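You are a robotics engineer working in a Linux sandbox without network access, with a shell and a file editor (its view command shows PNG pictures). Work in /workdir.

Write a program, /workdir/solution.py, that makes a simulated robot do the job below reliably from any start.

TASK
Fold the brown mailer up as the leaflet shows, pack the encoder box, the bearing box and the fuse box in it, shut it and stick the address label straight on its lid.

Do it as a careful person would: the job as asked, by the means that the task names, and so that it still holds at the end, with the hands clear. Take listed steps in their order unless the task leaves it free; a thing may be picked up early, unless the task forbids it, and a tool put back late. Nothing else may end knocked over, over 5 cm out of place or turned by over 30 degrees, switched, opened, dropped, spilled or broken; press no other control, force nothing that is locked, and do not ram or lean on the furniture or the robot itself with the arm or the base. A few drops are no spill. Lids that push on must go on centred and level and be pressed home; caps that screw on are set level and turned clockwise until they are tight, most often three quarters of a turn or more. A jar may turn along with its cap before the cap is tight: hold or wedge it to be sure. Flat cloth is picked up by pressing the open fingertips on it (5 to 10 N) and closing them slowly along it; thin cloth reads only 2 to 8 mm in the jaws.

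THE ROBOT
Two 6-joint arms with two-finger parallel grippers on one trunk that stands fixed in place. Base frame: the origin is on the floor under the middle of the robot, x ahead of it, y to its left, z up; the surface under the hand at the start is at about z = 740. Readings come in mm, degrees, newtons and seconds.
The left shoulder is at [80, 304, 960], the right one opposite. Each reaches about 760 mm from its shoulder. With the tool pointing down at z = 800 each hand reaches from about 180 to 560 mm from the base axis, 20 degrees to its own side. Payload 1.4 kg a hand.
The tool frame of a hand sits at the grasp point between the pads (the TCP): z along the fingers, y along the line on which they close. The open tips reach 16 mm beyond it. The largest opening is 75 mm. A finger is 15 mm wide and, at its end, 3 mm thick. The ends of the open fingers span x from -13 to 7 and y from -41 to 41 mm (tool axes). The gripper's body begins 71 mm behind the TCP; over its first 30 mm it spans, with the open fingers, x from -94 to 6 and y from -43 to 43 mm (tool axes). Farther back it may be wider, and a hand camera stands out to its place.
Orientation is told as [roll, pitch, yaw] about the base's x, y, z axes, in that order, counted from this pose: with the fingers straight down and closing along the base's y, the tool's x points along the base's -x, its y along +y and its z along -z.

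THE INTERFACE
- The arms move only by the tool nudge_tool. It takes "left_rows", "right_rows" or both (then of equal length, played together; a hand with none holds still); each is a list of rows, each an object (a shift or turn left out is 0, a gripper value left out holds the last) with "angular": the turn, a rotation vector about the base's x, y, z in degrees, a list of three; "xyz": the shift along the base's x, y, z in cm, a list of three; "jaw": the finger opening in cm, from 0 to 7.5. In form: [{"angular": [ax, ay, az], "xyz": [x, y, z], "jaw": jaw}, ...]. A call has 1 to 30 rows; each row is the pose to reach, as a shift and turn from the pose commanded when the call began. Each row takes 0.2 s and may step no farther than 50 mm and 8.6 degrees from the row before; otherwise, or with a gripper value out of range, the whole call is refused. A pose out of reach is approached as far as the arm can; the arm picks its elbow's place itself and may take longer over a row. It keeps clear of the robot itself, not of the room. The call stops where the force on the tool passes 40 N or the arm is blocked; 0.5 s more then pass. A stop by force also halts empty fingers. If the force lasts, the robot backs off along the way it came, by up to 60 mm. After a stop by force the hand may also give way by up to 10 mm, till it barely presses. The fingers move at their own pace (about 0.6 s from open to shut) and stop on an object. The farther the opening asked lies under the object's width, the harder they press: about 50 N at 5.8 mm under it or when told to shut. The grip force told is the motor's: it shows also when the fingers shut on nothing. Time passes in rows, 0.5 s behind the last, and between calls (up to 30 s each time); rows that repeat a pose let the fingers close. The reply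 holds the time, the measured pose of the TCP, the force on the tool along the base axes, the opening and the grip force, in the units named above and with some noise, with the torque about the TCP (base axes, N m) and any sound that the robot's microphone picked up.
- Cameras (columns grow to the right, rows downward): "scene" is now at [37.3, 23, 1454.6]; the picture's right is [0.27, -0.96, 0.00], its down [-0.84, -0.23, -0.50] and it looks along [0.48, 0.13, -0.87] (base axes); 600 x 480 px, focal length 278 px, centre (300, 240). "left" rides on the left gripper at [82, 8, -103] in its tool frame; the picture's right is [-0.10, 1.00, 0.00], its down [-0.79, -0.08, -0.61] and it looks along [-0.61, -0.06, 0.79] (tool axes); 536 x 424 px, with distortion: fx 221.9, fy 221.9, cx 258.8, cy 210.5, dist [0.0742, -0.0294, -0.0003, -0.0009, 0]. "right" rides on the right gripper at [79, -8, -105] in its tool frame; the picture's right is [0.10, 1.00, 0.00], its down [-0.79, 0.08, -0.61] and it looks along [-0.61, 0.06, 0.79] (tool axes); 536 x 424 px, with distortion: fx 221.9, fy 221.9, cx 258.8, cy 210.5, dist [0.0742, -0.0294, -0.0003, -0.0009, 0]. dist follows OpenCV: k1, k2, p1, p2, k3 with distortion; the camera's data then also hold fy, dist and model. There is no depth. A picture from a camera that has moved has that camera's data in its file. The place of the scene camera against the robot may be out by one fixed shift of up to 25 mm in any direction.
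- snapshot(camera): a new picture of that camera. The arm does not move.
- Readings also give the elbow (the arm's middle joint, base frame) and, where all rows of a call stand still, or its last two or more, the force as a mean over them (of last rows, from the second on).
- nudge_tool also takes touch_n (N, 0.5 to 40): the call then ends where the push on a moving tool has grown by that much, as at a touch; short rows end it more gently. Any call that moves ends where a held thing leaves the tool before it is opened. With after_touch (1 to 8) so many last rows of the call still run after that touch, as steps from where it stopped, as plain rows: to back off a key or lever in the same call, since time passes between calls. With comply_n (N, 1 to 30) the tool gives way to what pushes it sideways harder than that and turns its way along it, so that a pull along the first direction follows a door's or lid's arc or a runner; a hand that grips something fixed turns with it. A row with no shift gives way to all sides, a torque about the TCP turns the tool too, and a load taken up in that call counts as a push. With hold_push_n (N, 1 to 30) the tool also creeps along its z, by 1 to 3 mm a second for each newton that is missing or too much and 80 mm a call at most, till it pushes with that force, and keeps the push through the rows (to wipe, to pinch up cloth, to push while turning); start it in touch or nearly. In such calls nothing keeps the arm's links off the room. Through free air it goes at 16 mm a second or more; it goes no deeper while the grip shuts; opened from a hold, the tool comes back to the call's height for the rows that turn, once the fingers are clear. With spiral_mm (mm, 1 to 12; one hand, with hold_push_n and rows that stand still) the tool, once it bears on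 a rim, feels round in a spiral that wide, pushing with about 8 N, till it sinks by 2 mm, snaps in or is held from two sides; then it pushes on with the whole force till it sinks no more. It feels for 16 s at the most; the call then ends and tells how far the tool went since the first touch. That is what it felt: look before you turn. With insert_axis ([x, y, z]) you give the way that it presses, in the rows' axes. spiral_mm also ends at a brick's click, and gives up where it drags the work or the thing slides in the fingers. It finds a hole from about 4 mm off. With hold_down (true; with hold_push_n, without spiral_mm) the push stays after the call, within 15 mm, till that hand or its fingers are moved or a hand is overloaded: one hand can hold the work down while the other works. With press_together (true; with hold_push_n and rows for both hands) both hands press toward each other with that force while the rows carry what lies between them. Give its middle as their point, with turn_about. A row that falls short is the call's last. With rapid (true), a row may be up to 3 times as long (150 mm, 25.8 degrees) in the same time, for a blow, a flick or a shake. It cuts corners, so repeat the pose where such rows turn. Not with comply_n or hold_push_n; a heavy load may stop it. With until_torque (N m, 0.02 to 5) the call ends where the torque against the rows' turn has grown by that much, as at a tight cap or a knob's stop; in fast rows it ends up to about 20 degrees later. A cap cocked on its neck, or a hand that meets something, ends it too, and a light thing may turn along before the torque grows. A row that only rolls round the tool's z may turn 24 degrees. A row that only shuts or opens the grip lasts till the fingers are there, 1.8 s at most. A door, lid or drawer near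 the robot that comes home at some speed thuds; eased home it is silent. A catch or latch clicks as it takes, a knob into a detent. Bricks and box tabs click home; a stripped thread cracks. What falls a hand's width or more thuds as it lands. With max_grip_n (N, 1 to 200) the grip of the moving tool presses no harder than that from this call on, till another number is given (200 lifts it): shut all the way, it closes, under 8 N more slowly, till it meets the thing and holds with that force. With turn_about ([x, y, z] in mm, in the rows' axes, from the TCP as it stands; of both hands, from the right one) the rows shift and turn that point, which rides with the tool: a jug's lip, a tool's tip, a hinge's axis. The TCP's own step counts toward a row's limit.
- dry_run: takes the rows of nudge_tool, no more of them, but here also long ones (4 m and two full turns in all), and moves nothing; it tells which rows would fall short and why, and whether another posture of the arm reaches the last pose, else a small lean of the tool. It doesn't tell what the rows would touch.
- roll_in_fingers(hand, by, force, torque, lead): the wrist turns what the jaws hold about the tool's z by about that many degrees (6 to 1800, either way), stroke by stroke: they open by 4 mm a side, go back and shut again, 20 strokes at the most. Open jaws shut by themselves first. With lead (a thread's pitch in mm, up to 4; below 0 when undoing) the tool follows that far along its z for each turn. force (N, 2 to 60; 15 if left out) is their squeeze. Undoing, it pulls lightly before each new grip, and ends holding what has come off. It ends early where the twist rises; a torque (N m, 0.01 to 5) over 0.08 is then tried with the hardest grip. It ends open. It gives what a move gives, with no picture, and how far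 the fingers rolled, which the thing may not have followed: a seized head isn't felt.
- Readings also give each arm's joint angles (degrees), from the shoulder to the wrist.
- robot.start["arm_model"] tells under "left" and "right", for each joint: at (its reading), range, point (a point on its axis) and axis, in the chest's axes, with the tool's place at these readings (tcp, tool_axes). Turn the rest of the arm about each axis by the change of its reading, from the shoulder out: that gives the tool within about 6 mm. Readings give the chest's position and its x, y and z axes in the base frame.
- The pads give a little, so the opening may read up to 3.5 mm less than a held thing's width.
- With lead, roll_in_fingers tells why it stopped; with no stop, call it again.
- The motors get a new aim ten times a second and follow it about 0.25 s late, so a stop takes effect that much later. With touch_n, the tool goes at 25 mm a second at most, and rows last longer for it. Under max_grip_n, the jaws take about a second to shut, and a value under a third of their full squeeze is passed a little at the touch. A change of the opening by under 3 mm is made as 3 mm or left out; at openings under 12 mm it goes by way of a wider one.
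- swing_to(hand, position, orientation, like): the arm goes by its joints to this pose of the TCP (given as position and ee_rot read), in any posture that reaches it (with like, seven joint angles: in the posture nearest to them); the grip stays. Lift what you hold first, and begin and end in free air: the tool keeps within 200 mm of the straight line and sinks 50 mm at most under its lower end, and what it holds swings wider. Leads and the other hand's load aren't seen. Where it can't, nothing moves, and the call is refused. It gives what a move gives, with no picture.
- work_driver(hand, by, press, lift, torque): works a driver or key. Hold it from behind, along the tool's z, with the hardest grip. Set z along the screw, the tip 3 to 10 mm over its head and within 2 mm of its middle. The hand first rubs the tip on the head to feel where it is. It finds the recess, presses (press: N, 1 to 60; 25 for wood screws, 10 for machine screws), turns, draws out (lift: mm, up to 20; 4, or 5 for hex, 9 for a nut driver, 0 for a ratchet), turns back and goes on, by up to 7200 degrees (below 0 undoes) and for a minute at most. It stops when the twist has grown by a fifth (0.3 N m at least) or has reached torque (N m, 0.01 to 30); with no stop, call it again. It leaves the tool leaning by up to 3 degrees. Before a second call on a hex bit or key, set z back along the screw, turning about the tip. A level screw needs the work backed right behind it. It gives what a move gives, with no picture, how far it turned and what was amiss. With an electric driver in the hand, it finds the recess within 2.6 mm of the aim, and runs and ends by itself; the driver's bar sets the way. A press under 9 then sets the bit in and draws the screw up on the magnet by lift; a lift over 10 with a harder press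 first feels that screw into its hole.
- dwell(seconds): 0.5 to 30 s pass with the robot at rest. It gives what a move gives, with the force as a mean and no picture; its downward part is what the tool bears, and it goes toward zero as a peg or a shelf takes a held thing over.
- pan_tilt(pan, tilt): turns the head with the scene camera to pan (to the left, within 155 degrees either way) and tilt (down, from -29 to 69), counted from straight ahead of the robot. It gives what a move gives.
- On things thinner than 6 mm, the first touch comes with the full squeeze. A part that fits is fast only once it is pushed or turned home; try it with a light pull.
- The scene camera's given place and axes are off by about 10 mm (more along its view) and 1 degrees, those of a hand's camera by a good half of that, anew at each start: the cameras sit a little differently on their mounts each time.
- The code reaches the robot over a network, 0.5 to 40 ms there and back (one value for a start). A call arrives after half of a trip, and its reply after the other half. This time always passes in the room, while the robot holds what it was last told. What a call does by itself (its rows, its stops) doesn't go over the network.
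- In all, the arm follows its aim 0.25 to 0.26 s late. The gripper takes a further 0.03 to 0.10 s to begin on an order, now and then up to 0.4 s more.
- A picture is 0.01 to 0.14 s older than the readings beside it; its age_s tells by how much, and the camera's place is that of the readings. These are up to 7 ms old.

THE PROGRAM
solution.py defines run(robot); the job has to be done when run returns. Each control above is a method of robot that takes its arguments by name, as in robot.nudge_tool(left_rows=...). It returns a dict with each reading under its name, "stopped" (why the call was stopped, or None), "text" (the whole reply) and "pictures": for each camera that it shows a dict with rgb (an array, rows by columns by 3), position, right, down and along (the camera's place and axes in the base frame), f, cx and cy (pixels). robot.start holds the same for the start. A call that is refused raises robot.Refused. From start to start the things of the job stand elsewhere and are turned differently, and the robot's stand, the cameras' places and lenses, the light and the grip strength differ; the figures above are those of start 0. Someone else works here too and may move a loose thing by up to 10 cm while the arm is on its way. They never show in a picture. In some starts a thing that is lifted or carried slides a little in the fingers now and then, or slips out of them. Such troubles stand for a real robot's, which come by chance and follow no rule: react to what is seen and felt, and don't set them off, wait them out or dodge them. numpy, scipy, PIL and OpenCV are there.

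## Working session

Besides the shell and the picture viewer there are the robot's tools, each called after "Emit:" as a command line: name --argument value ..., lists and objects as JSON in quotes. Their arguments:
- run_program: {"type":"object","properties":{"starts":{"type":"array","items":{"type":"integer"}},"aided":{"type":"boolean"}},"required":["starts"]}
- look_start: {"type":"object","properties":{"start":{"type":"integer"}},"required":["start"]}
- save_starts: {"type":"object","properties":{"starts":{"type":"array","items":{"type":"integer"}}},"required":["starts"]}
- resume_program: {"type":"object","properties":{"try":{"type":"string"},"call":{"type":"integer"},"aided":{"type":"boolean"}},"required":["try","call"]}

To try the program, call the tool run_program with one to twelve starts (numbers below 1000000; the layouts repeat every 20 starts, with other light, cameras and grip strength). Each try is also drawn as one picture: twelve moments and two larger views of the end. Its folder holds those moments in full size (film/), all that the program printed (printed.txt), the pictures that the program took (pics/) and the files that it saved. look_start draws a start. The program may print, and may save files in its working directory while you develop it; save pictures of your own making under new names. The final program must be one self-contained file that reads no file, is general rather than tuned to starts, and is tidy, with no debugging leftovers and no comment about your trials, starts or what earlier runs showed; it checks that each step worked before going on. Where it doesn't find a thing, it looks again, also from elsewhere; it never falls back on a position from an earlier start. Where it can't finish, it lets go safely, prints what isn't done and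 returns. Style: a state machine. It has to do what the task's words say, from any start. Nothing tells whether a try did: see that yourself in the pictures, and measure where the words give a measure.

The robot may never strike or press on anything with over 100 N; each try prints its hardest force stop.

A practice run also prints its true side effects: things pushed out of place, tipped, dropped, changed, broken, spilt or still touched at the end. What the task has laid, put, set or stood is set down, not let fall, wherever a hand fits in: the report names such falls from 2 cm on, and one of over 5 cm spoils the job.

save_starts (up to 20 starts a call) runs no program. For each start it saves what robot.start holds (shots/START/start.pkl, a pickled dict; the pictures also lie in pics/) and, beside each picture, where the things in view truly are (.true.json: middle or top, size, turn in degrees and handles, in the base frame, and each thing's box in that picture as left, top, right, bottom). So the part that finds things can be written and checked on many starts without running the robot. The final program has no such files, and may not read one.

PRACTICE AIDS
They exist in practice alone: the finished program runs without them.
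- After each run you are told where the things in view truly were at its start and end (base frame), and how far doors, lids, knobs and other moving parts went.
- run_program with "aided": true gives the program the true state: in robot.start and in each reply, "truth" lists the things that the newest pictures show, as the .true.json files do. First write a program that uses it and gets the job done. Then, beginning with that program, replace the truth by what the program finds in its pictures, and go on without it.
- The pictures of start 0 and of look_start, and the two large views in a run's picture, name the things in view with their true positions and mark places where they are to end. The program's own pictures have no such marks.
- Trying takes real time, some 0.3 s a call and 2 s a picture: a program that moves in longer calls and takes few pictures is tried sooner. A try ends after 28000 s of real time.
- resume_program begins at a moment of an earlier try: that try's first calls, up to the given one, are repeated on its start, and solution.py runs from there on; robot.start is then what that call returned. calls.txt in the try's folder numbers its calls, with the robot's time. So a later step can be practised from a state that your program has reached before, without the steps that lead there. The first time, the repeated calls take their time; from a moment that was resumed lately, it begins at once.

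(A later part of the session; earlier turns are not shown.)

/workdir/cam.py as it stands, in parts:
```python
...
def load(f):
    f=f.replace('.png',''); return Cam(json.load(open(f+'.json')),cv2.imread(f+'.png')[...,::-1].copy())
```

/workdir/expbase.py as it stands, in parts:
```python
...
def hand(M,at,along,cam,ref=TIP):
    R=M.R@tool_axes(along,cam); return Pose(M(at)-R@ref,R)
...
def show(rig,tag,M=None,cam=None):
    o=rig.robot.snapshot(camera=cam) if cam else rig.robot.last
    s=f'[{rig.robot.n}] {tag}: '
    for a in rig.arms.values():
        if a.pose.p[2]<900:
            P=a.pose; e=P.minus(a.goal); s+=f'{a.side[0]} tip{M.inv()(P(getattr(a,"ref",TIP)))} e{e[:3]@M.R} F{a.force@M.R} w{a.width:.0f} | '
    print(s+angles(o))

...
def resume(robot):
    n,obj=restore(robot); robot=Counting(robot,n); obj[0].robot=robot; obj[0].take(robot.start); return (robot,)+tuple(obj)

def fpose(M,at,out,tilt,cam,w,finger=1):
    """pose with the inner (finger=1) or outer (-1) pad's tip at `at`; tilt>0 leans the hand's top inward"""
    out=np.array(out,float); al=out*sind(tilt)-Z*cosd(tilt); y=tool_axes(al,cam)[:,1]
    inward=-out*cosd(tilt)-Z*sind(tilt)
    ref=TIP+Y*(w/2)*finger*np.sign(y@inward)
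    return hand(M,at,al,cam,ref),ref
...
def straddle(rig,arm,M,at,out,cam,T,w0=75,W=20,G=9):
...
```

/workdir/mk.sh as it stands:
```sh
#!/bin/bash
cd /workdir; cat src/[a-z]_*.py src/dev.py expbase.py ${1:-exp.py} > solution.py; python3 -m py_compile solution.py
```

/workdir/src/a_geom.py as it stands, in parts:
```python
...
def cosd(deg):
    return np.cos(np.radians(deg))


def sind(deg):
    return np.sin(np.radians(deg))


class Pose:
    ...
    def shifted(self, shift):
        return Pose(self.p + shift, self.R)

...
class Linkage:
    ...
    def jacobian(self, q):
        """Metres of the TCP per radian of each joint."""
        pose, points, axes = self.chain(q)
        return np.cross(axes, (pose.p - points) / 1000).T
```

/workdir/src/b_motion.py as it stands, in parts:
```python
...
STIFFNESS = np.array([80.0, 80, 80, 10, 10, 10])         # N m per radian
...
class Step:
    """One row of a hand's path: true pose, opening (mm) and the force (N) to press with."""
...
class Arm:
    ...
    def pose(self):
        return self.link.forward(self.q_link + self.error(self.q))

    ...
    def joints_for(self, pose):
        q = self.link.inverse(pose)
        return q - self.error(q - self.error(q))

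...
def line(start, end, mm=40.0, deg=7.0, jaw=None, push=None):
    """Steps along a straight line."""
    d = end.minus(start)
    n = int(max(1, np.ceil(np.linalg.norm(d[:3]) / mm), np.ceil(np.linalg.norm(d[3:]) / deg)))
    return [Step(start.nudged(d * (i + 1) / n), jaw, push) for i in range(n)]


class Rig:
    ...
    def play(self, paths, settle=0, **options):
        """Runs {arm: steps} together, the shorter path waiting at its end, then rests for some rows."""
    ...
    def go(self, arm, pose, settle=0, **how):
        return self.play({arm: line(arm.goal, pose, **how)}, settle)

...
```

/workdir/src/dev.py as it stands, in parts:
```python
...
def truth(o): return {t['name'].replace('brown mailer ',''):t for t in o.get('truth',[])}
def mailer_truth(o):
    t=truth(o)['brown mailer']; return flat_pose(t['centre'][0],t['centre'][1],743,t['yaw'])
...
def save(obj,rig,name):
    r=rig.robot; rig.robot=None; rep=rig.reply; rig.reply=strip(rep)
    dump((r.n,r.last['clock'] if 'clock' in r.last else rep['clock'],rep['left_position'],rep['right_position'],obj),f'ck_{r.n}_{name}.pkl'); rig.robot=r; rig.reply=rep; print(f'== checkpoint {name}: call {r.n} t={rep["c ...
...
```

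View /workdir/v/a.png

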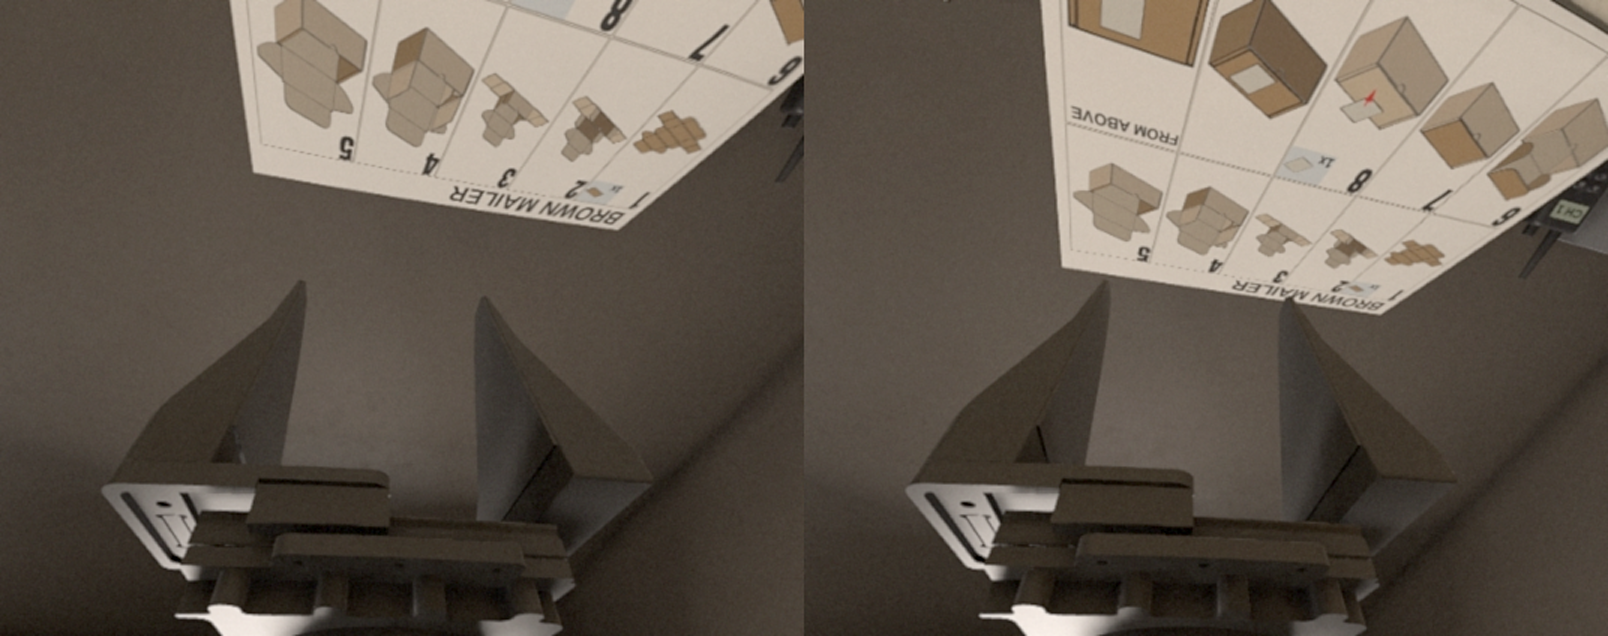

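```bash
cd /workdir && ls runs/018_start4 runs/016_start4; for r in 014 016 018; do echo "== $r"; sed -n '/^def run/,$p' runs/${r}_start4/*.py 2>/dev/null | head -50; cat runs/${r}_start4/printed.txt | tail -22; done
```

```text
runs/016_start4:
calls.txt
film
film.png
printed.txt
solution.py

runs/018_start4:
calls.txt
ck_89_f90.pkl
film
film.png
log.pkl
pics
printed.txt
solution.py
== 014
def run(robot):
    robot,rig,M=resume(robot); L,R=rig.left,rig.right
    robot.snapshot(camera='scene')
    out=-Y; cam=-X; W=-Z*22
    def P(at,t,w):
        p,L.ref=fpose(M,at,out,t,cam,w); return p
    def tip():
        P(at,0,L.width); return M.inv()(L.pose(L.ref))
    at=np.array([-40,-47.5,0])
    rig.play({L:line(L.goal,P(at+Z*35,0,75),jaw=75)},settle=2); show(rig,'above',M)
    rig.go(L,P(at-Z*5,0,75),mm=5); rig.play({L:[Step(P(at+Z*2,0,75),push=W*k) for k in (.4,.7,1)]},settle=1); show(rig,'down',M)
    for stage in range(5):
        rig.play({L:[Step(L.goal,jaw=0,push=W)]*3},settle=3 if stage==0 else 6,max_grip_n=9)
        w=L.width; p=tip()
        show(rig,'squeeze',M); print(L.squeeze)
        T=33 if w>10 else 20
        rig.play({L:[Step(P(p,t,w),push=W) for t in np.linspace(3,T,10)]},settle=1); tip(); show(rig,f'tilt',M,'left' if stage>1 else None)
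        if stage==0 and L.width<w-8: return
        rig.play({L:[Step(P(p,T,k),jaw=k,push=W*.5) for k in np.linspace(w,min(75,w+28),4)]},settle=2,max_grip_n=40); tip(); show(rig,'open',M)
        if w<10: break
        w=L.width
        rig.play({L:[Step(P(p,t,k),jaw=k,push=W*.5) for t,k in zip(np.linspace(T,4,8),np.linspace(w,75 if stage<3 else 60,8))]},settle=1); tip(); show(rig,'back',M)
    rig.go(L,L.goal.shifted(-L.goal.R[:,2]*110),settle=2); show(rig,'released',M,'scene')
    robot.dwell(seconds=20); show(rig,'later',M)
    save((rig,M),rig,'front')
[37] tilt: l tip[-34.2 -48.3   4. ] e[3.1 2.  0.4] F[-1.3 -8.  24.4] w70 | M[380, 38, 741] -93 t0 F=38
[38] open: l tip[-35.2 -48.8   5.5] e[1.4 2.1 2. ] F[ 2.5  2.3 12.2] w74 | M[380, 38, 742] -93 t0 F=14
[39] back: l tip[-37.6 -49.5   3.5] e[-0.5  1.2 -0.1] F[2.4 1.4 9.4] w75 | M[380, 38, 742] -93 t0 F=14
[40] squeeze: l tip[-36.7 -51.5   3.3] e[ 0.5  1.9 -0.9] F[ 1.  -2.9 19.9] w69 | M[380, 38, 742] -93 t0 F=13
12.8
[42] tilt: l tip[-32.5 -49.    4.6] e[4.1 2.2 1. ] F[-0.3 -7.1 23.7] w69 | M[380, 38, 741] -93 t0 F=42
[43] open: l tip[-33.3 -49.9   5.5] e[3.3 1.4 1.9] F[ 3.   1.7 10.1] w74 | M[380, 38, 742] -93 t0 F=16
[44] back: l tip[-35.8 -50.5   3.8] e[ 1.   0.8 -0. ] F[2.  1.6 9.4] w75 | M[380, 38, 742] -93 t0 F=15
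[45] squeeze: l tip[-34.9 -52.7   3.5] e[ 1.9  1.6 -0.7] F[-1.3 -4.3 17.7] w69 | M[379, 38, 742] -93 t0 F=15
11.8
[47] tilt: l tip[-31.4 -50.2   4.6] e[3.5 1.9 0.6] F[-1.  -7.5 24.5] w68 | M[379, 38, 741] -93 t0 F=44
[48] open: l tip[-32.6 -50.7   5.6] e[2.1 1.9 1.8] F[2.9 2.7 9.9] w74 | M[379, 38, 742] -93 t0 F=17
[49] back: l tip[-34.6 -54.1   3.6] e[ 0.2 -2.1  0.4] F[ 1.9  1.  10. ] w61 | M[377, 38, 747] -93 t7 F=10 Lo=1 Ro=1
[50] squeeze: l tip[-34.3 -56.3   3.5] e[ 0.7 10.  -1.8] F[-1.9 -0.5 19.2] w31 | M[375, 37, 748] -93 t8 F=8 B=-2 Lo=2 Ro=1
9.7
[52] tilt: l tip[-30.2 -55.2   3.9] e[ 4.  13.3 -7.5] F[-1.2 -3.9 21.9] w0 | M[373, 36, 743] -94 t2 F=11 B=-2 Lo=1 Ro=1
call cut short: stopped in row 2 (left hand): the force on the tool passed its limit at 40 N (the readings are from after the stop); the commanded pose is now the measured one []
[53] open: l tip[-32.7 -54.7   5.2] e[0. 0. 0.] F[0.7 0.9 2.1] w30 | M[374, 36, 742] -94 t1 F=11 B=-1 Lo=1 Ro=1
[54] back: l tip[-33.7 -54.9   3.4] e[ 0.4  1.2 -1. ] F[ 2.2 -1.9 14.7] w59 | M[374, 36, 749] -94 t9 F=10 B=-1 Lo=2 Ro=1
[56] released: l tip[-31.9 -35.8 108.9] e[ 1.6 12.2 -5.9] F[ 0.8 -1.  -1.8] w60 | M[377, 35, 742] -95 t0 F=14
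[57] later: l tip[-31.9 -35.8 108.9] e[ 1.6 12.2 -5.9] F[ 0.8 -1.  -1.8] w60 | M[377, 35, 742] -95 t0 F=14
== checkpoint front: call 57 t=101.1
== 016
def run(robot):
    robot,rig,M=resume(robot); L,R=rig.left,rig.right
    M=mailer_truth(robot.snapshot(camera='scene'))
    H=hand(M,[150,0,0],[-.3,0,-1],X)
    def P(v,z,t=25): return hand(M,[-20,v,z],[0,sind(t),-cosd(t)],-X)
    L.ref=TIP
    rig.play({R:line(R.goal,H.shifted(Z*30),jaw=70),L:line(L.goal,P(-135,50),jaw=0)},max_grip_n=200)
    rig.play({R:line(R.goal,H.shifted(-Z*8),mm=8)+[Step(H.shifted(-Z*5),push=-Z*20)],L:line(L.goal,P(-133,5),mm=10)},settle=2); show(rig,'hold',M,'left')
    def arc(a,r=62,lag=8): return P(-46.5-r*cosd(a-lag),max(r*sind(a-lag),5)+3,np.interp(a,[0,90,150],[25,25,0]))
    rig.go(L,arc(14,70),mm=4,settle=1); show(rig,'edge',M)
    a0=14
    for a in (45,90,110,130,150,175):
        rig.play({L:[Step(arc(b,np.interp(b,[14,45],[70,62]))) for b in np.arange(a0+5,a+1,5)]},settle=2); show(rig,f'at{a}',M,'scene' if a in(45,90,150) else None)
        a0=a
        if a>45:
            rig.play({L:[Step(arc(b)) for b in np.linspace(a,35,10)]},settle=2); show(rig,f'  back',M); a0=35
    rig.go(L,L.goal.shifted(Z*60)); robot.dwell(seconds=20); show(rig,'later',M,'scene')
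    save((rig,M),rig,'front')
no checkpoint
== 018
def run(robot):
    robot,rig,M=resume(robot); L,R=rig.left,rig.right
    M=mailer_truth(robot.snapshot(camera='scene'))
    H=hand(M,[200,0,0],[-.4,0,-1],X)
    def P(v,z,u=40): return hand(M,[u,v,z],[.45,.2,-1],-X)
    rig.play({R:line(R.goal,R.goal.shifted(Z*40))+line(R.goal.shifted(Z*40),H.shifted(Z*30)),L:line(L.goal,P(-95,55))})
    rig.play({R:line(R.goal,H.shifted(-Z*8),mm=8)+[Step(H.shifted(-Z*5),push=-Z*28)]},settle=2); show(rig,'hold',M)
    def arc(a,r=58,off=4): 
        n=M.R@[0,sind(a),cosd(a)]
        return Step(P(-46.5-r*cosd(a)-off*sind(a),r*sind(a)-off*cosd(a)),push=n*np.interp(a,[72,140,180],[0,8,11]))
    a0=60
    for a in (120,150,165,180):
        rig.play({L:[arc(b) for b in np.arange(a0+5,a+1,5)]},settle=2); show(rig,f'at{a}',M,'scene' if a==180 else None); a0=a
    rig.play({L:[arc(b) for b in np.arange(175,59,-5)]},settle=2); show(rig,'back',M)
    M=mailer_truth(robot.snapshot(camera='scene'))
    save((rig,M),rig,'f90')
    # reverse
    rig.play({L:line(L.goal,P(-80,100))+line(P(-80,100),P(-25,100))+line(P(-25,100),P(-25,55))})
    def back(a,r=55): return Step(P(-46.5-r*cosd(a)+6*sind(a),r*sind(a)+6*cosd(a)),push=-(M.R@[0,sind(a),cosd(a)])*np.interp(a,[0,90],[8,0]))
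    for a in (75,55,25):
        rig.play({L:[back(b) for b in np.arange(105,a-1,-5)]},settle=2); show(rig,f'rev{a}',M)
        rig.play({L:[back(b) for b in np.arange(a,116,10)]},settle=2); show(rig,f'  free',M)
restored /workdir/runs/017_start4/ck_79_front.pkl 9.2
[82] hold: l tip[ 41.7 -79.9  49.2] e[ 1.6 14.1 -6.1] F[-1.3 -3.8  0.9] w0 | r tip[191.7   0.5  -5.7] e[-8.1  0.4 -0.8] F[-5.3  1.8 21.4] w70 | M[393, 24, 742] -102 t0 F=72 B=2 Lfe=-1 Rfe=-5 Rbe=1
[83] at120: l tip[40.3 -6.1 45.3] e[ 0.3 13.9 -7.1] F[-1.3 -8.6  3.2] w0 | r tip[191.7   0.5  -5.8] e[-8.1  0.4 -0.9] F[-5.2  2.2 22.3] w70 | M[393, 24, 742] -102 t0 F=138 B=2 Lfe=-4 Rfe=-6 Rbe=1
[84] at150: l tip[41.6  6.6 37.6] e[1.5 4.4 5. ] F[ -3.8 -13.8  17.8] w0 | r tip[191.6   0.4  -5.9] e[-8.2  0.4 -1. ] F[-5.8  1.8 21.9] w70 | M[401, 21, 741] -105 t0 F=147 B=3 Lfe=-19 Rfe=-20 Rbe=1
[85] at165: l tip[41.7 10.6 31.5] e[ 1.8  1.9 12.5] F[ -4.4 -15.   24.5] w0 | r tip[191.5   0.5  -6. ] e[-8.2  0.5 -1.1] F[-5.2  1.4 21.7] w70 | M[402, 21, 741] -105 t0 F=153 B=3 Lfe=-35 Rfe=-35 Rbe=1
[87] at180: l tip[41.2 14.4 19.1] e[ 1.2  2.5 15. ] F[-4.3 -9.6 28. ] w0 | r tip[191.5   0.5  -6. ] e[-8.2  0.5 -1.1] F[-5.2  1.5 22.5] w70 | M[402, 21, 741] -105 t0 F=163 B=3 Lid=2 Lfe=-74 Rfe=-74 Rbe=1
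[88] back: l tip[ 38.8 -64.9  40. ] e[-1.1 13.1 -8.4] F[ 2.   3.7 -1.9] w0 | r tip[191.5   0.1  -5.9] e[-8.2  0.  -0.9] F[-4.8  0.7 23.1] w69 | M[402, 21, 742] -105 t0 F=93 B=3 Lfe=-38 Rfe=-38 Rbe=1
== checkpoint f90: call 89 t=210.4
[91] rev75: l tip[ 39.4 -45.4  44.9] e[-0.5  8.8 -9.9] F[ 1.   5.1 -1.3] w0 | r tip[188.    3.   -5.8] e[-8.1 -0.4 -0.9] F[-3.8  1.3 22.6] w70 | M[401, 21, 743] -105 t0 F=76 B=3 Lfe=-38 Ro=-1 Ri=1 Rfe=-38 Rbe=1
[92]   free: l tip[39.6 -6.6 41.8] e[-0.4 10.5 -5.7] F[-0.5 -5.9  1.3] w0 | r tip[188.    3.   -5.8] e[-8.1 -0.4 -0.9] F[-4.3  0.9 23.1] w70 | M[401, 21, 743] -105 t0 F=76 B=3 Lfe=-38 Ro=-1 Ri=1 Rfe=-38 Rbe=1
[93] rev55: l tip[ 38.9 -65.6  39.4] e[-1.1  6.9 -9.2] F[ 1.8  4.6 -0.2] w0 | r tip[187.9   2.3  -6.2] e[-8.3 -1.1 -1.3] F[-5.2  1.6 22.4] w70 | M[396, 23, 746] -104 t0 F=61 Lfe=-27 Ro=-4 Rt=2 Ri=2 Rfe=-29 Rbe=1
[94]   free: l tip[38.2 -7.4 40.9] e[-1.8  9.7 -6.6] F[-1.7 -4.7  0.7] w0 | r tip[188.    2.2  -6.3] e[-8.2 -1.1 -1.4] F[-4.2  2.6 23.5] w70 | M[396, 23, 742] -103 t0 F=74 B=1 Lfe=-28 Ro=-1 Ri=1 Rfe=-29 Rbe=1
[95] rev25: l tip[ 38.5 -90.7  14.7] e[ -1.4   2.8 -14.1] F[0.8 1.9 3.6] w0 | r tip[188.6  -0.1  -6.2] e[-7.5 -3.2 -1.3] F[-5.6  2.5 22.6] w70 | M[384, 27, 742] -101 t0 F=16 Lfe=-2 Rt=-1 Ri=1 Rfe=-2 Rbe=1
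[96]   free: l tip[37.1 -5.9 41.1] e[-2.9 11.2 -6.4] F[-0.5 -5.5  0.6] w0 | r tip[188.8   0.   -6.3] e[-7.4 -3.2 -1.4] F[-5.9  2.3 22.6] w70 | M[384, 27, 742] -101 t0 F=47 Lfe=-7 Rt=-1 Ri=1 Rfe=-7 Rbe=1
```

```bash
cd /workdir
cat >> expbase.py <<'E'

def press(rig,arm,H,N=20,jaw=70,**k):
    rig.play({arm:line(arm.goal,H.shifted(Z*30),jaw=jaw)+line(H.shifted(Z*30),H.shifted(-Z*6),mm=9)+[Step(H.shifted(-Z*3),push=-Z*N)]},settle=1,**k)
def e2(a): return np.array([-cosd(a),sind(a)])
def chainP(t1,t2,r): return 73*e2(t1)+7*e2(t1+t2/2)+r*e2(t1+t2)
def retreat(rig,arm,d=90,**k):
    rig.go(arm,arm.goal.shifted(-arm.goal.R[:,2]*d),**k)
E
cat > exp.py <<'E'
def run(robot):
    robot,rig,M=resume(robot); L,R=rig.left,rig.right
    M=mailer_truth(robot.snapshot(camera='scene'))
    straddle(rig,L,M,[-170,-22,0],-X,-Y,33)
    M=mailer_truth(robot.last); show(rig,'lifted',M)
    def P(v,z,t=25): return hand(M,[-20,v,z],[0.15,sind(t),-cosd(t)],-X)
    rig.play({L:line(L.goal,P(-135,70),jaw=0)},max_grip_n=200)
    press(rig,R,hand(M,[35,90,0],[-.45,0,-1],X))
    rig.go(L,P(-133,5),mm=15,settle=1); show(rig,'hold',M)
    def arc(a,r=62,lag=8): return P(-46.5-r*cosd(a-lag),max(r*sind(a-lag),5)+3)
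    rig.go(L,arc(14,70),mm=4)
    rig.play({L:[Step(arc(b,np.interp(b,[14,45],[70,62]))) for b in np.arange(19,100,5)]},settle=2); show(rig,'up',M)
    rig.play({L:line(L.goal,P(-125,70))+line(P(-125,70),P(-125,110))}); show(rig,'free',M)
    retreat(rig,R,40)
    M=mailer_truth(robot.snapshot(camera='scene'))
    press(rig,R,hand(M,[60,-5,0],[-.45,0,-1],X))
    phi=truth(robot.last)['front wall']['now']
    s=np.array([0,-cosd(phi),sind(phi)]); n=np.array([0,sind(phi),cosd(phi)])
    def E(w,r=30,off=4,sv=32):
        p=np.array([-85,-46.5,-1.5])+s*sv+r*(-X*cosd(w)+n*sind(w))-off*(X*sind(w)+n*cosd(w))
        p[2]=max(p[2],7)
        return hand(M,p,[sind(50),0,-cosd(50)],-Y)
    A=E(-15).shifted(M.R@[-35,0,0])
    rig.play({L:line(L.goal,A.shifted(Z*80))+line(A.shifted(Z*80),A,mm=20)+line(A,E(-15),mm=10)},settle=1); show(rig,'ear start',M,'left')
    for a0,a in((-15,60),(60,120)):
        rig.play({L:[Step(E(w)) for w in np.arange(a0+7.5,a+1,7.5)]},settle=2); show(rig,f'ear{a}',M,'left')
    retreat(rig,L,80,settle=1); show(rig,'ear free',M,'left')
    save((rig,M),rig,'ear')
E
./mk.sh
```

```text
(no output)
```

Emit:
resume_program --try "014_start4" --call 57 --aided true

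```text
start 4: the program ran to its end; ended at 170 s after 24 calls; force stops 1, the hardest at 40 N; side effects: parcel is still touched; picture: runs/021_start4/film.png
truly, at the start (base frame, mm): brown mailer middle [381.0, 39.0, 741.0], turned -94.0 degrees; encoder box middle [578.0, 373.0, 748.0], turned 28.0 degrees; brown mailer inside top [385.0, 39.0, 743.0], turned -94.0 degrees; bearing box middle [576.0, 457.0, 748.0], turned 180.0 degrees; fuse box middle [517.0, 258.0, 748.0], turned -120.0 degrees; address label middle [377.0, -287.0, 815.0], turned -67.0 degrees; label feeder middle [420.0, -268.0, 777.0], turned -67.0 degrees; brown mailer right inner wall middle [368.0, -165.0, 741.0], turned to -0.0 degrees (shut 90.0, open 0.0); brown mailer right wall top middle [371.0, -126.0, 741.0], turned to -0.0 degrees (shut 90.0, open 0.0); brown mailer right outer wall middle [373.0, -86.0, 741.0], turned to -0.0 degrees (shut 90.0, open 0.0); brown mailer right front ear middle [293.0, -61.0, 741.0], turned to -0.0 degrees (shut 90.0, open 0.0); brown mailer right back ear middle [456.0, -71.0, 741.0], turned to 0.0 degrees (shut 90.0, open 0.0); brown mailer left inner wall middle [394.0, 242.0, 741.0], turned to -0.0 degrees (shut 90.0, open 0.0); brown mailer right lid wing middle [537.0, -74.0, 741.0], turned to 0.0 degrees (shut 90.0, open 0.0)
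truly, at the end (base frame, mm): brown mailer middle [383.0, 38.0, 741.0], turned -101.0 degrees; encoder box middle [578.0, 373.0, 748.0], turned 28.0 degrees; brown mailer inside top [387.0, 37.0, 743.0], turned -101.0 degrees; bearing box middle [576.0, 457.0, 748.0], turned 180.0 degrees; fuse box middle [517.0, 258.0, 748.0], turned -120.0 degrees; address label middle [377.0, -287.0, 815.0], turned -67.0 degrees; brown mailer right outer wall middle [358.0, -85.0, 742.0], turned to 0.4 degrees (shut 90.0, open 0.0); brown mailer right front ear middle [286.0, -50.0, 758.0], turned to 0.0 degrees (shut 90.0, open 0.0); brown mailer right wall top middle [350.0, -124.0, 742.0], turned to -0.0 degrees (shut 90.0, open 0.0); brown mailer right back ear middle [441.0, -82.0, 742.0], turned to 0.7 degrees (shut 90.0, open 0.0); brown mailer left front ear middle [334.0, 148.0, 771.0], turned to 47.0 degrees (shut 90.0, open 0.0); brown mailer front wall middle [306.0, 53.0, 759.0], turned to 28.6 degrees (shut 90.0, open 0.0); brown mailer left wall top middle [415.0, 199.0, 742.0], turned to -0.4 degrees (shut 90.0, open 0.0); brown mailer back wall middle [464.0, 21.0, 742.0], turned to -0.0 degrees (shut 90.0, open 0.0); brown mailer left outer wall middle [407.0, 160.0, 742.0], turned to 0.0 degrees (shut 90.0, open 0.0); brown mailer left inner wall middle [423.0, 237.0, 742.0], turned to 0.6 degrees (shut 90.0, open 0.0)
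truly, parts that move: brown mailer right inner wall turns from 90 (shut) to 0 (open) degrees: -0 at the start, -0 to -0 on the way, -0 at the end; brown mailer right wall top turns from 90 (shut) to 0 (open) degrees: -0 at the start, -0.1 to -0 on the way, -0 at the end; brown mailer right outer wall turns from 90 (shut) to 0 (open) degrees: -0 at the start, -0 to 0.6 on the way, 0.4 at the end; brown mailer right front ear turns from 90 (shut) to 0 (open) degrees: -0 at the start, -0 to -0 on the way, 0 at the end; brown mailer right back ear turns from 90 (shut) to 0 (open) degrees: 0 at the start, 0 to 0.7 on the way, 0.7 at the end; brown mailer left inner wall turns from 90 (shut) to 0 (open) degrees: -0 at the start, -0.1 to 0.8 on the way, 0.6 at the end; brown mailer right lid wing turns from 90 (shut) to 0 (open) degrees: 0 at the start, 0 to 0.1 on the way, 0.1 at the end; brown mailer front wall turns from 90 (shut) to 0 (open) degrees: 13.8 at the start, 13.8 to 68.1 on the way, 28.6 at the end
restored /workdir/runs/014_start4/ck_57_front.pkl 7.3
[62] squeezed: l tip[-179.1   -9.2    3. ] e[7.1 4.  0.5] F[ 0.9 -4.8 16.9] w43 | M[378, 38, 742] -95 t0 F=14
[63] tilt: l tip[-166.3   -7.2   -9.2] e[ 13.6   3.3 -12. ] F[-0.1 -6.  19.3] w0 | M[380, 41, 742] -95 t0 F=14 Lt=-1 Li=1
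[64] lifted: l tip[-195.9   -6.5   47. ] e[ -2.2   5.4 -10. ] F[ 0.6  3.2 -1.1] w53 | M[380, 41, 742] -95 t0 F=14 Lt=-1 Li=1
[67] hold: l tip[ -22.9 -123.1    1.4] e[-2.6  9.1 -3.9] F[-0.3 -5.5 16.8] w0 | r tip[ 36.7  86.  -11.1] e[ 1.6 -3.8 -8. ] F[-5.3  4.4 14.4] w70 | M[379, 40, 742] -95 t0 F=14
[69] up: l tip[-30.  -59.7  44.4] e[ -9.4 -13.4 -20.2] F[-3.1 -6.6  3.7] w0 | r tip[ 39.8  89.5 -10.8] e[ 4.7 -0.5 -7.7] F[-3.4  4.6 16.1] w70 | M[389, 42, 741] -101 t0 F=68
[70] free: l tip[ -10.8 -111.5  106.8] e[ 8.9 12.5 -3.8] F[ 0.8  0.4 -1.9] w0 | r tip[ 39.8  89.3 -10.7] e[ 4.7 -0.6 -7.7] F[-3.   6.  16.3] w70 | M[389, 42, 742] -101 t0 F=32
call cut short: stopped in row 25 (left hand): the force on the tool passed its limit at 40 N (the readings are from after the stop); the commanded pose is now the measured one []
[75] ear start: l tip[-134.1  -65.4    7.1] e[0. 0. 0.] F[ 3.5 -2.7  1.8] w0 | r tip[60.7 -4.9 -2.6] e[0.6 0.1 0.4] F[1.5 2.5 6.1] w70 | M[383, 38, 741] -102 t0 F=32
[77] ear60: l tip[-115.9  -60.8   28. ] e[-12.    0.5  -7.2] F[-4.3 -0.4 -2.1] w0 | r tip[60.7 -4.9 -2.2] e[0.7 0.1 0.8] F[0.3 0.5 2.8] w70 | M[383, 38, 742] -102 t0 F=31 Lfe=38 Rbe=1
[79] ear120: l tip[-85.1 -59.1  29.3] e[-11.2   0.   -9.3] F[-4.7  2.8 -1.4] w0 | r tip[60.9 -4.9 -2.2] e[0.9 0.1 0.8] F[0.6 0.2 3.4] w70 | M[383, 38, 742] -102 t0 F=28 Lfe=95 Rbe=1
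[81] ear free: l tip[-146.1  -54.5   87.7] e[-11.2   4.4  -2.6] F[ 0.9 -0.2 -2. ] w0 | r tip[60.8 -5.  -2.2] e[0.8 0.1 0.8] F[0.4 0.3 2.5] w70 | M[383, 38, 741] -101 t0 F=29 Lfe=47 Rbe=1
== checkpoint ear: call 81 t=169.7
```

View /workdir/runs/021_start4/film.png

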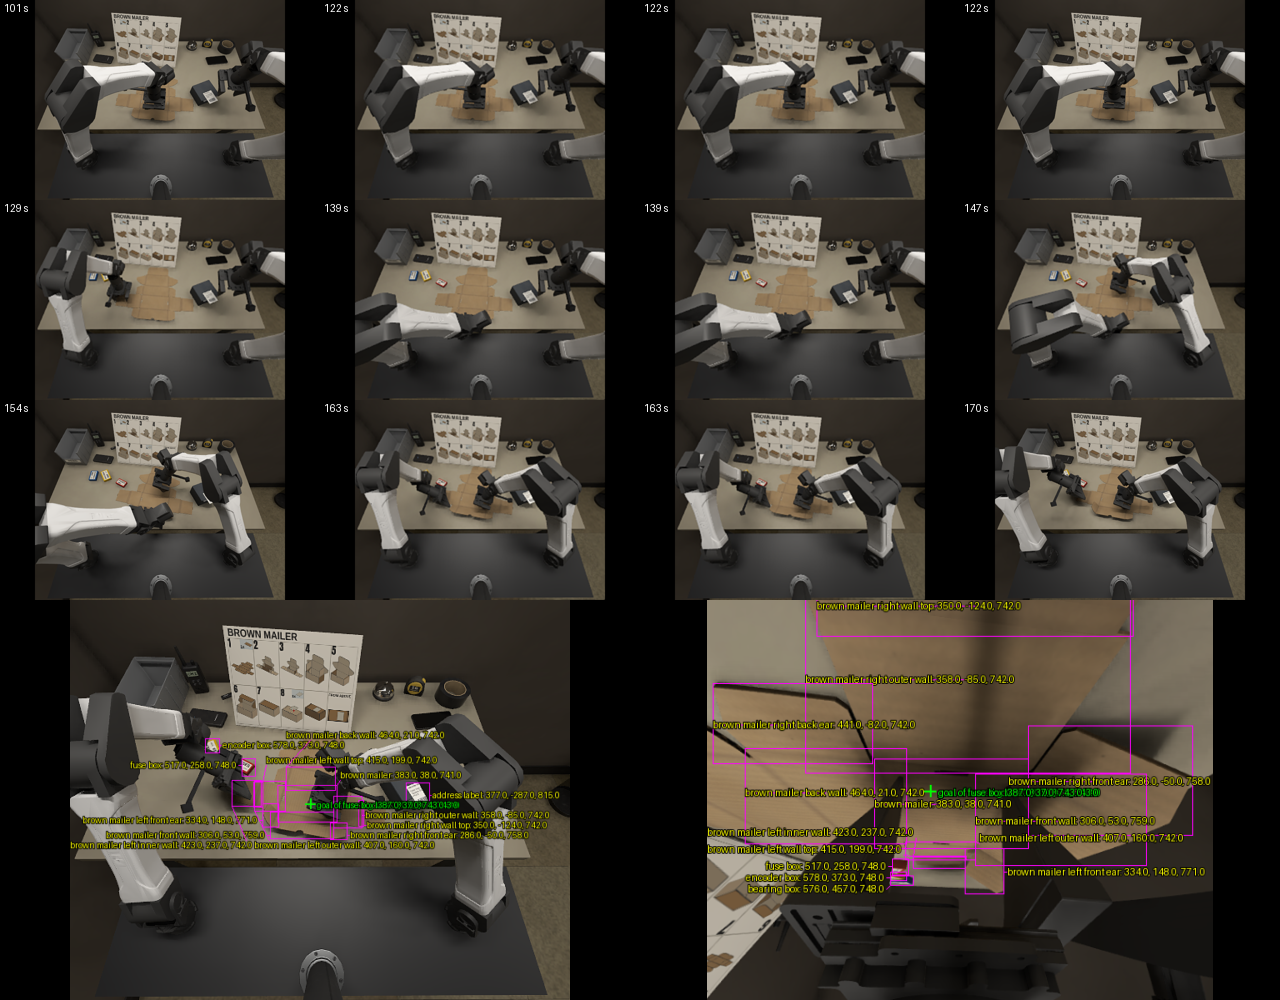

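```bash
cd /workdir && python3 vt.py 021 73 82 2 1.0; tail -12 runs/021_start4/calls.txt | cut -c1-200
```

```text
1
70 153.1 s nudge_tool
71 154.4 s nudge_tool
72 154.5 s snapshot
73 157.2 s nudge_tool
74 162.8 s nudge_tool
75 162.8 s snapshot
76 165.7 s nudge_tool
77 165.8 s snapshot
78 168.3 s nudge_tool
79 168.4 s snapshot
80 169.7 s nudge_tool
81 169.7 s snapshot
```

View /workdir/v/a.png

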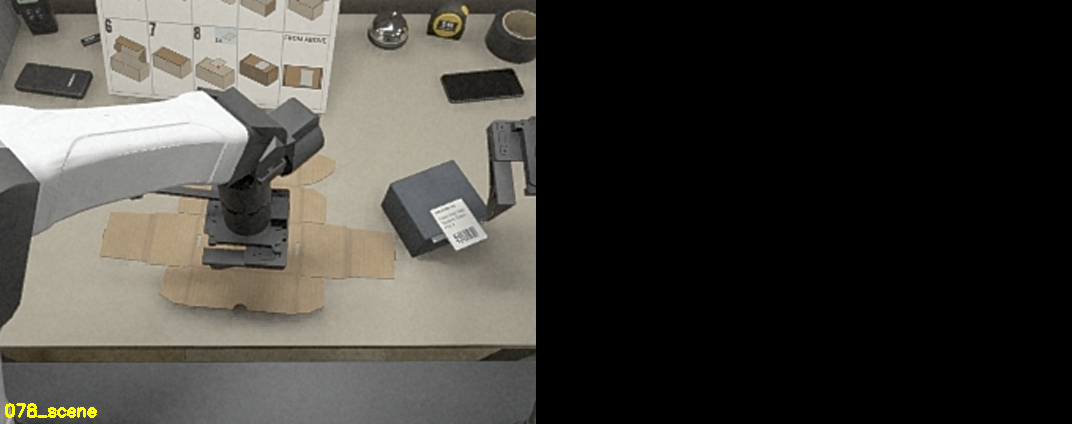

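```bash
cd /workdir && ls runs/021_start4/pics | grep png | tr '\n' ' '; python3 vt.py 021 90 200 3 0.9
```

```text
078_scene.png 095_scene.png 099_left.png 101_left.png 103_left.png 105_left.png 5
```

View /workdir/v/a.png

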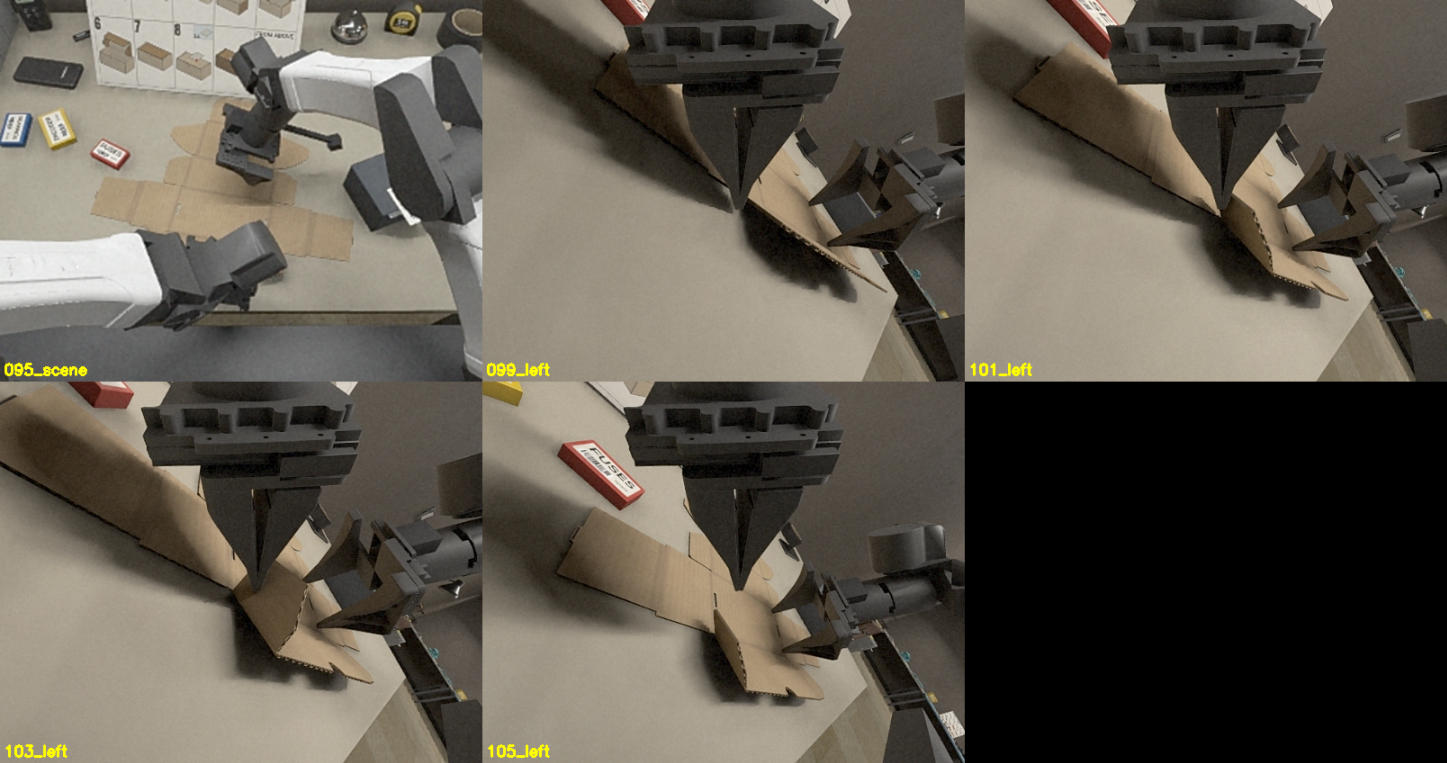

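```bash
cd /workdir && cat >> expbase.py <<'E'
def crease(length,a): return 0.04*length*(min(a,15)+0.4*max(a-15,0))*(a>0)
def follow(rig,paths,rows=4,most=8,tag=None,M=None,keep=False,**k):
    n=max(map(len,paths.values()))
    for a in paths:
        if not keep: a.load=np.zeros(3)
    for first in range(0,n,rows):
        part={a:[Step(s.pose,s.jaw,a.load+(0 if s.push is None else s.push)) for s in st[min(first,len(st)-1):first+rows]] for a,st in paths.items()}
        if not rig.play(part,settle=1,**k): return False
        for a in paths:
            q=a.joints_for(a.goal); give=np.degrees(a.link.jacobian(q).T/STIFFNESS[:,None])
            a.load=a.load+0.7*np.linalg.lstsq(np.r_[give,0.1*np.eye(3)],np.r_[q-a.q,0,0,0],rcond=None)[0]
            a.load*=min(1,most/max(np.linalg.norm(a.load),1e-6))
        if tag: show(rig,f'{tag}{first+rows} load{list(paths)[0].load@M.R}',M)
    return True
E
cat > exp.py <<'E'
def run(robot):
    robot,rig,M=resume(robot); L,R=rig.left,rig.right
    M=mailer_truth(robot.snapshot(camera='scene'))
    straddle(rig,L,M,[-40,-47.5,0],-Y,-X,33)
    M=mailer_truth(robot.last)
    rig.go(L,L.goal.shifted(Z*20))
    straddle(rig,L,M,[-170,-22,0],-X,-Y,33)
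    M=mailer_truth(robot.last); show(rig,'lifted',M)
    def P(v,z,t=25): return hand(M,[-10,v,z],[0.15,sind(t),-cosd(t)],-X)
    rig.play({L:line(L.goal,P(-135,70),jaw=0)},max_grip_n=200)
    press(rig,R,hand(M,[5,95,0],[-.45,0,-1],X))
    rig.go(L,P(-133,5),mm=15,settle=1); show(rig,'hold',M)
    def arc(a,r=62,lag=8): return Step(P(-46.5-r*cosd(a-lag),max(r*sind(a-lag),5)+3),push=M.R@[0,sind(a),cosd(a)]*crease(176,a)/r*(a>20))
    rig.go(L,arc(14,70).pose,mm=4)
    follow(rig,{L:[arc(b,np.interp(b,[14,45],[70,62])) for b in np.arange(19,96,5)]},tag='up',M=M)
    rig.play({L:line(L.goal,P(-125,70))+line(P(-125,70),P(-125,110))}); show(rig,'free',M)
    retreat(rig,R,40)
    M=mailer_truth(robot.snapshot(camera='scene'))
    press(rig,R,hand(M,[60,0,0],[-.45,0,-1],X))
    phi=truth(robot.last)['front wall']['now']
    s=np.array([0,-cosd(phi),sind(phi)]); n=np.array([0,sind(phi),cosd(phi)])
    def E(w,r=30,off=4,sv=32):
        N=X*sind(w)+n*cosd(w)
        p=np.array([-85,-46.5,-1.5])+s*sv+r*(-X*cosd(w)+n*sind(w))-off*N
        p[2]=max(p[2],7)
        return Step(hand(M,p,[sind(50),0,-cosd(50)],-Y),push=M.R@N*crease(67,w)/r)
    A=E(-15).pose.shifted(M.R@[-35,0,0])
    rig.play({L:line(L.goal,A.shifted(Z*80))+line(A.shifted(Z*80),A,mm=20)+line(A,E(-15).pose,mm=10)},settle=1); show(rig,'ear start',M,'left')
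    follow(rig,{L:[E(w) for w in np.arange(-7.5,113,7.5)]},tag='ear',M=M)
    retreat(rig,L,80,settle=1); show(rig,'ear free',M,'left')
    save((rig,M),rig,'ear')
    M=mailer_truth(robot.last)
    def U(x,z,t,w=0):
        p,L.ref=fpose(M,[-88.2+x,0,z-1.5],-X,-t,-Y,w); return p
    rig.play({L:line(L.goal,U(-175,70,40))+line(U(-175,70,40),U(-168,9,52),mm=20)},settle=1)
    rig.go(L,U(-138,8,52),mm=6,settle=1); show(rig,'under',M,'left')
    save((rig,M),rig,'under')
    key=np.array([(3,8,52,0),(30,20,55,0),(45,30,55,0),(60,50,55,10),(68,75,48,30),(72,100,35,50),(78,125,15,70),(85,145,0,70)],float)
    st=[]
    for k in np.arange(.25,len(key)-.99,.25):
        t1,t2,t,w=[np.interp(k,range(len(key)),key[:,i]) for i in range(4)]
        a=t1+t2; N=np.array([sind(a),cosd(a)]); r=np.interp(a,[0,180,230],[58,56,50]); p=chainP(t1,t2,r)-3*N
        st.append(Step(U(p[0],p[1],t,w),jaw=w,push=M.R@[N[0],0,N[1]]*crease(88,t2/2)/r))
    follow(rig,{L:st},tag='curl',M=M)
    show(rig,'curled',M,'left')
    save((rig,M),rig,'curled')
E
./mk.sh
```

```text
(no output)
```

Emit:
resume_program --try "008_start4" --call 27 --aided true

```text
start 4: the program ran to its end; ended at 125 s after 46 calls; force stops 1, the hardest at 40 N; side effects: parcel is still touched; picture: runs/022_start4/film.png
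truly, at the start (base frame, mm): brown mailer middle [381.0, 39.0, 741.0], turned -94.0 degrees; encoder box middle [578.0, 373.0, 748.0], turned 28.0 degrees; brown mailer inside top [385.0, 39.0, 743.0], turned -94.0 degrees; bearing box middle [576.0, 457.0, 748.0], turned 180.0 degrees; fuse box middle [517.0, 258.0, 748.0], turned -120.0 degrees; address label middle [377.0, -287.0, 815.0], turned -67.0 degrees; label feeder middle [420.0, -268.0, 777.0], turned -67.0 degrees; brown mailer right inner wall middle [368.0, -165.0, 741.0], turned to -0.0 degrees (shut 90.0, open 0.0); brown mailer right wall top middle [371.0, -126.0, 741.0], turned to -0.0 degrees (shut 90.0, open 0.0); brown mailer right outer wall middle [373.0, -86.0, 741.0], turned to -0.0 degrees (shut 90.0, open 0.0); brown mailer right front ear middle [293.0, -61.0, 741.0], turned to -0.0 degrees (shut 90.0, open 0.0); brown mailer right back ear middle [456.0, -71.0, 741.0], turned to 0.0 degrees (shut 90.0, open 0.0); brown mailer left inner wall middle [394.0, 242.0, 741.0], turned to -0.0 degrees (shut 90.0, open 0.0); brown mailer right lid wing middle [537.0, -74.0, 741.0], turned to 0.0 degrees (shut 90.0, open 0.0)
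truly, at the end (base frame, mm): brown mailer middle [375.0, 35.0, 742.0], turned -93.0 degrees; encoder box middle [578.0, 373.0, 748.0], turned 28.0 degrees; brown mailer inside top [379.0, 35.0, 743.0], turned -93.0 degrees; bearing box middle [576.0, 457.0, 748.0], turned 180.0 degrees; fuse box middle [517.0, 258.0, 748.0], turned -120.0 degrees; address label middle [377.0, -287.0, 815.0], turned -67.0 degrees; brown mailer right outer wall middle [367.0, -90.0, 742.0], turned to 0.0 degrees (shut 90.0, open 0.0); brown mailer left outer wall middle [382.0, 160.0, 742.0], turned to 0.0 degrees (shut 90.0, open 0.0); brown mailer left wall top middle [384.0, 199.0, 742.0], turned to -0.6 degrees (shut 90.0, open 0.0); brown mailer right front ear middle [287.0, -66.0, 742.0], turned to 0.1 degrees (shut 90.0, open 0.0); brown mailer right back ear middle [450.0, -75.0, 742.0], turned to 0.1 degrees (shut 90.0, open 0.0); brown mailer left back ear middle [462.0, 135.0, 742.0], turned to 0.1 degrees (shut 90.0, open 0.0); brown mailer right wall top middle [365.0, -130.0, 742.0], turned to -0.0 degrees (shut 90.0, open 0.0); brown mailer left front ear middle [300.0, 145.0, 742.0], turned to 0.0 degrees (shut 90.0, open 0.0); brown mailer front wall middle [292.0, 40.0, 742.0], turned to 0.0 degrees (shut 90.0, open 0.0); brown mailer back wall middle [458.0, 30.0, 742.0], turned to -0.0 degrees (shut 90.0, open 0.0)
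truly, parts that move: brown mailer right inner wall turns from 90 (shut) to 0 (open) degrees: -0 at the start, -0 to -0 on the way, -0 at the end; brown mailer right wall top turns from 90 (shut) to 0 (open) degrees: -0 at the start, -0 to -0 on the way, -0 at the end; brown mailer right outer wall turns from 90 (shut) to 0 (open) degrees: -0 at the start, -0 to -0 on the way, 0 at the end; brown mailer right front ear turns from 90 (shut) to 0 (open) degrees: -0 at the start, -0 to 0.1 on the way, 0.1 at the end; brown mailer right back ear turns from 90 (shut) to 0 (open) degrees: 0 at the start, 0 to 0.1 on the way, 0.1 at the end; brown mailer left inner wall turns from 90 (shut) to 0 (open) degrees: -0 at the start, -0 to 0.9 on the way, 0.6 at the end; brown mailer right lid wing turns from 90 (shut) to 0 (open) degrees: 0 at the start, 0 to 0.1 on the way, 0.1 at the end; brown mailer left wall top turns from 90 (shut) to 0 (open) degrees: -0 at the start, -0.9 to -0 on the way, -0.6 at the end
  1.5 -1.1]: l tip[-93.  -65.9  27.1] e[ 3.4 12.2  0.3] F[-1.7  2.3 -1.9] w0 | r tip[62.2 -1.2 -2.2] e[ 2.2 -1.1  0.9] F[0.1 0.7 4.2] w70 | M[375, 35, 741] -93 t0 Lt=-1 Li=1
[59] ear16 load[-1.8  1.2 -0.1]: l tip[-79.8 -72.5  25.7] e[ 1.1  5.8 -3. ] F[-1.7  3.6 -2.6] w0 | r tip[62.2 -1.3 -2.2] e[ 2.1 -1.2  0.9] F[1.3 0.8 2.4] w70 | M[375, 35, 742] -93 t0 Lt=-1
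[60] ear20 load[-2.2  0.9  1.4]: l tip[-80.  -71.5  21.3] e[-2.6  6.7 -6.3] F[-1.3  3.7 -2.2] w0 | r tip[62.2 -1.3 -2.2] e[ 2.1 -1.2  0.9] F[1.  0.9 2.9] w70 | M[375, 35, 742] -93 t0 Lt=-1 Li=1
[62] ear free: l tip[-148.7  -71.9   76.3] e[-10.    6.3  -2.7] F[ 0.9  0.8 -2.1] w0 | r tip[62.1 -1.3 -2.1] e[ 2.1 -1.2  0.9] F[-0.3 -0.3  2.1] w70 | M[375, 35, 742] -93 t0 Lt=-1 Li=1
== checkpoint ear: call 62 t=110.2
[65] under: l tip[-238.1    3.8    4. ] e[-11.7   3.7  -2.2] F[-7.2  4.2  0.6] w0 | r tip[60.  -1.6 -2. ] e[ 2.  -1.3  1. ] F[0.1 0.3 2.5] w70 | M[375, 35, 742] -93 t0 Lt=-1 Li=1
== checkpoint under: call 65 t=114.5
[66] curl4 load[ 0.1  1.4 -0.2]: l tip[-177.8   -3.6  108. ] e[-2.  -4.  -2.1] F[-2.3  3.1 -2.2] w0 | r tip[60.  -1.8 -2.1] e[ 2.  -1.5  0.9] F[0.6 0.2 1.4] w70 | M[375, 35, 742] -93 t0 
[67] curl8 load[-0.3  0.9  0.4]: l tip[-143.8    4.1  133.7] e[-2.9  4.6 -5.4] F[-1.6  5.3 -1.3] w0 | r tip[60.  -1.9 -2.1] e[ 2.  -1.6  0.9] F[-0.5 -0.2  2. ] w70 | M[375, 35, 742] -93 t0 
[68] curl12 load[-0.4  1.3  1. ]: l tip[-93.8   3.1 141.3] e[-2.5  3.6 -5.9] F[-3.1  4.2 -1. ] w10 | r tip[59.8 -1.9 -2.1] e[ 1.8 -1.6  0.9] F[0.2 0.5 2.4] w70 | M[375, 35, 742] -93 t0 
[69] curl16 load[-0.9  1.   2.3]: l tip[-60.    5.4 115.8] e[-3.1  5.6 -7.9] F[-1.1  3.8 -1.9] w30 | r tip[59.8 -1.9 -2.1] e[ 1.8 -1.6  0.9] F[0.3 0.4 1.1] w70 | M[375, 35, 742] -93 t0 
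[70] curl20 load[0.1 0.6 2.4]: l tip[-49.2   9.1  87.6] e[-5.6  9.1 -2.1] F[-1.  -5.4  0.5] w50 | r tip[59.9 -1.8 -2.2] e[ 1.9 -1.5  0.9] F[-0.1 -0.5  2.2] w70 | M[375, 35, 741] -93 t0 
[71] curl24 load[1.2 0.8 2.7]: l tip[-54.5   2.6  52. ] e[-6.5  2.6 -3.3] F[-2.5 -5.2  1.4] w70 | r tip[59.9 -1.8 -2.2] e[ 1.9 -1.5  0.9] F[-0.2  0.4  1.8] w70 | M[375, 35, 742] -93 t0 
[72] curl28 load[2.2 0.7 2.8]: l tip[-60.4   4.3  35.2] e[-6.3  4.1 -1.5] F[-3.2 -5.4  0.3] w70 | r tip[59.7 -2.  -2.2] e[ 1.8 -1.7  0.9] F[0.8 0.6 2.3] w70 | M[375, 35, 742] -93 t0 
[73] curled: l tip[-60.4   4.3  35.2] e[-6.3  4.1 -1.5] F[-3.2 -5.4  0.3] w70 | r tip[59.7 -2.  -2.2] e[ 1.8 -1.7  0.9] F[0.8 0.6 2.3] w70 | M[375, 35, 742] -93 t0 
== checkpoint curled: call 73 t=125.3
```

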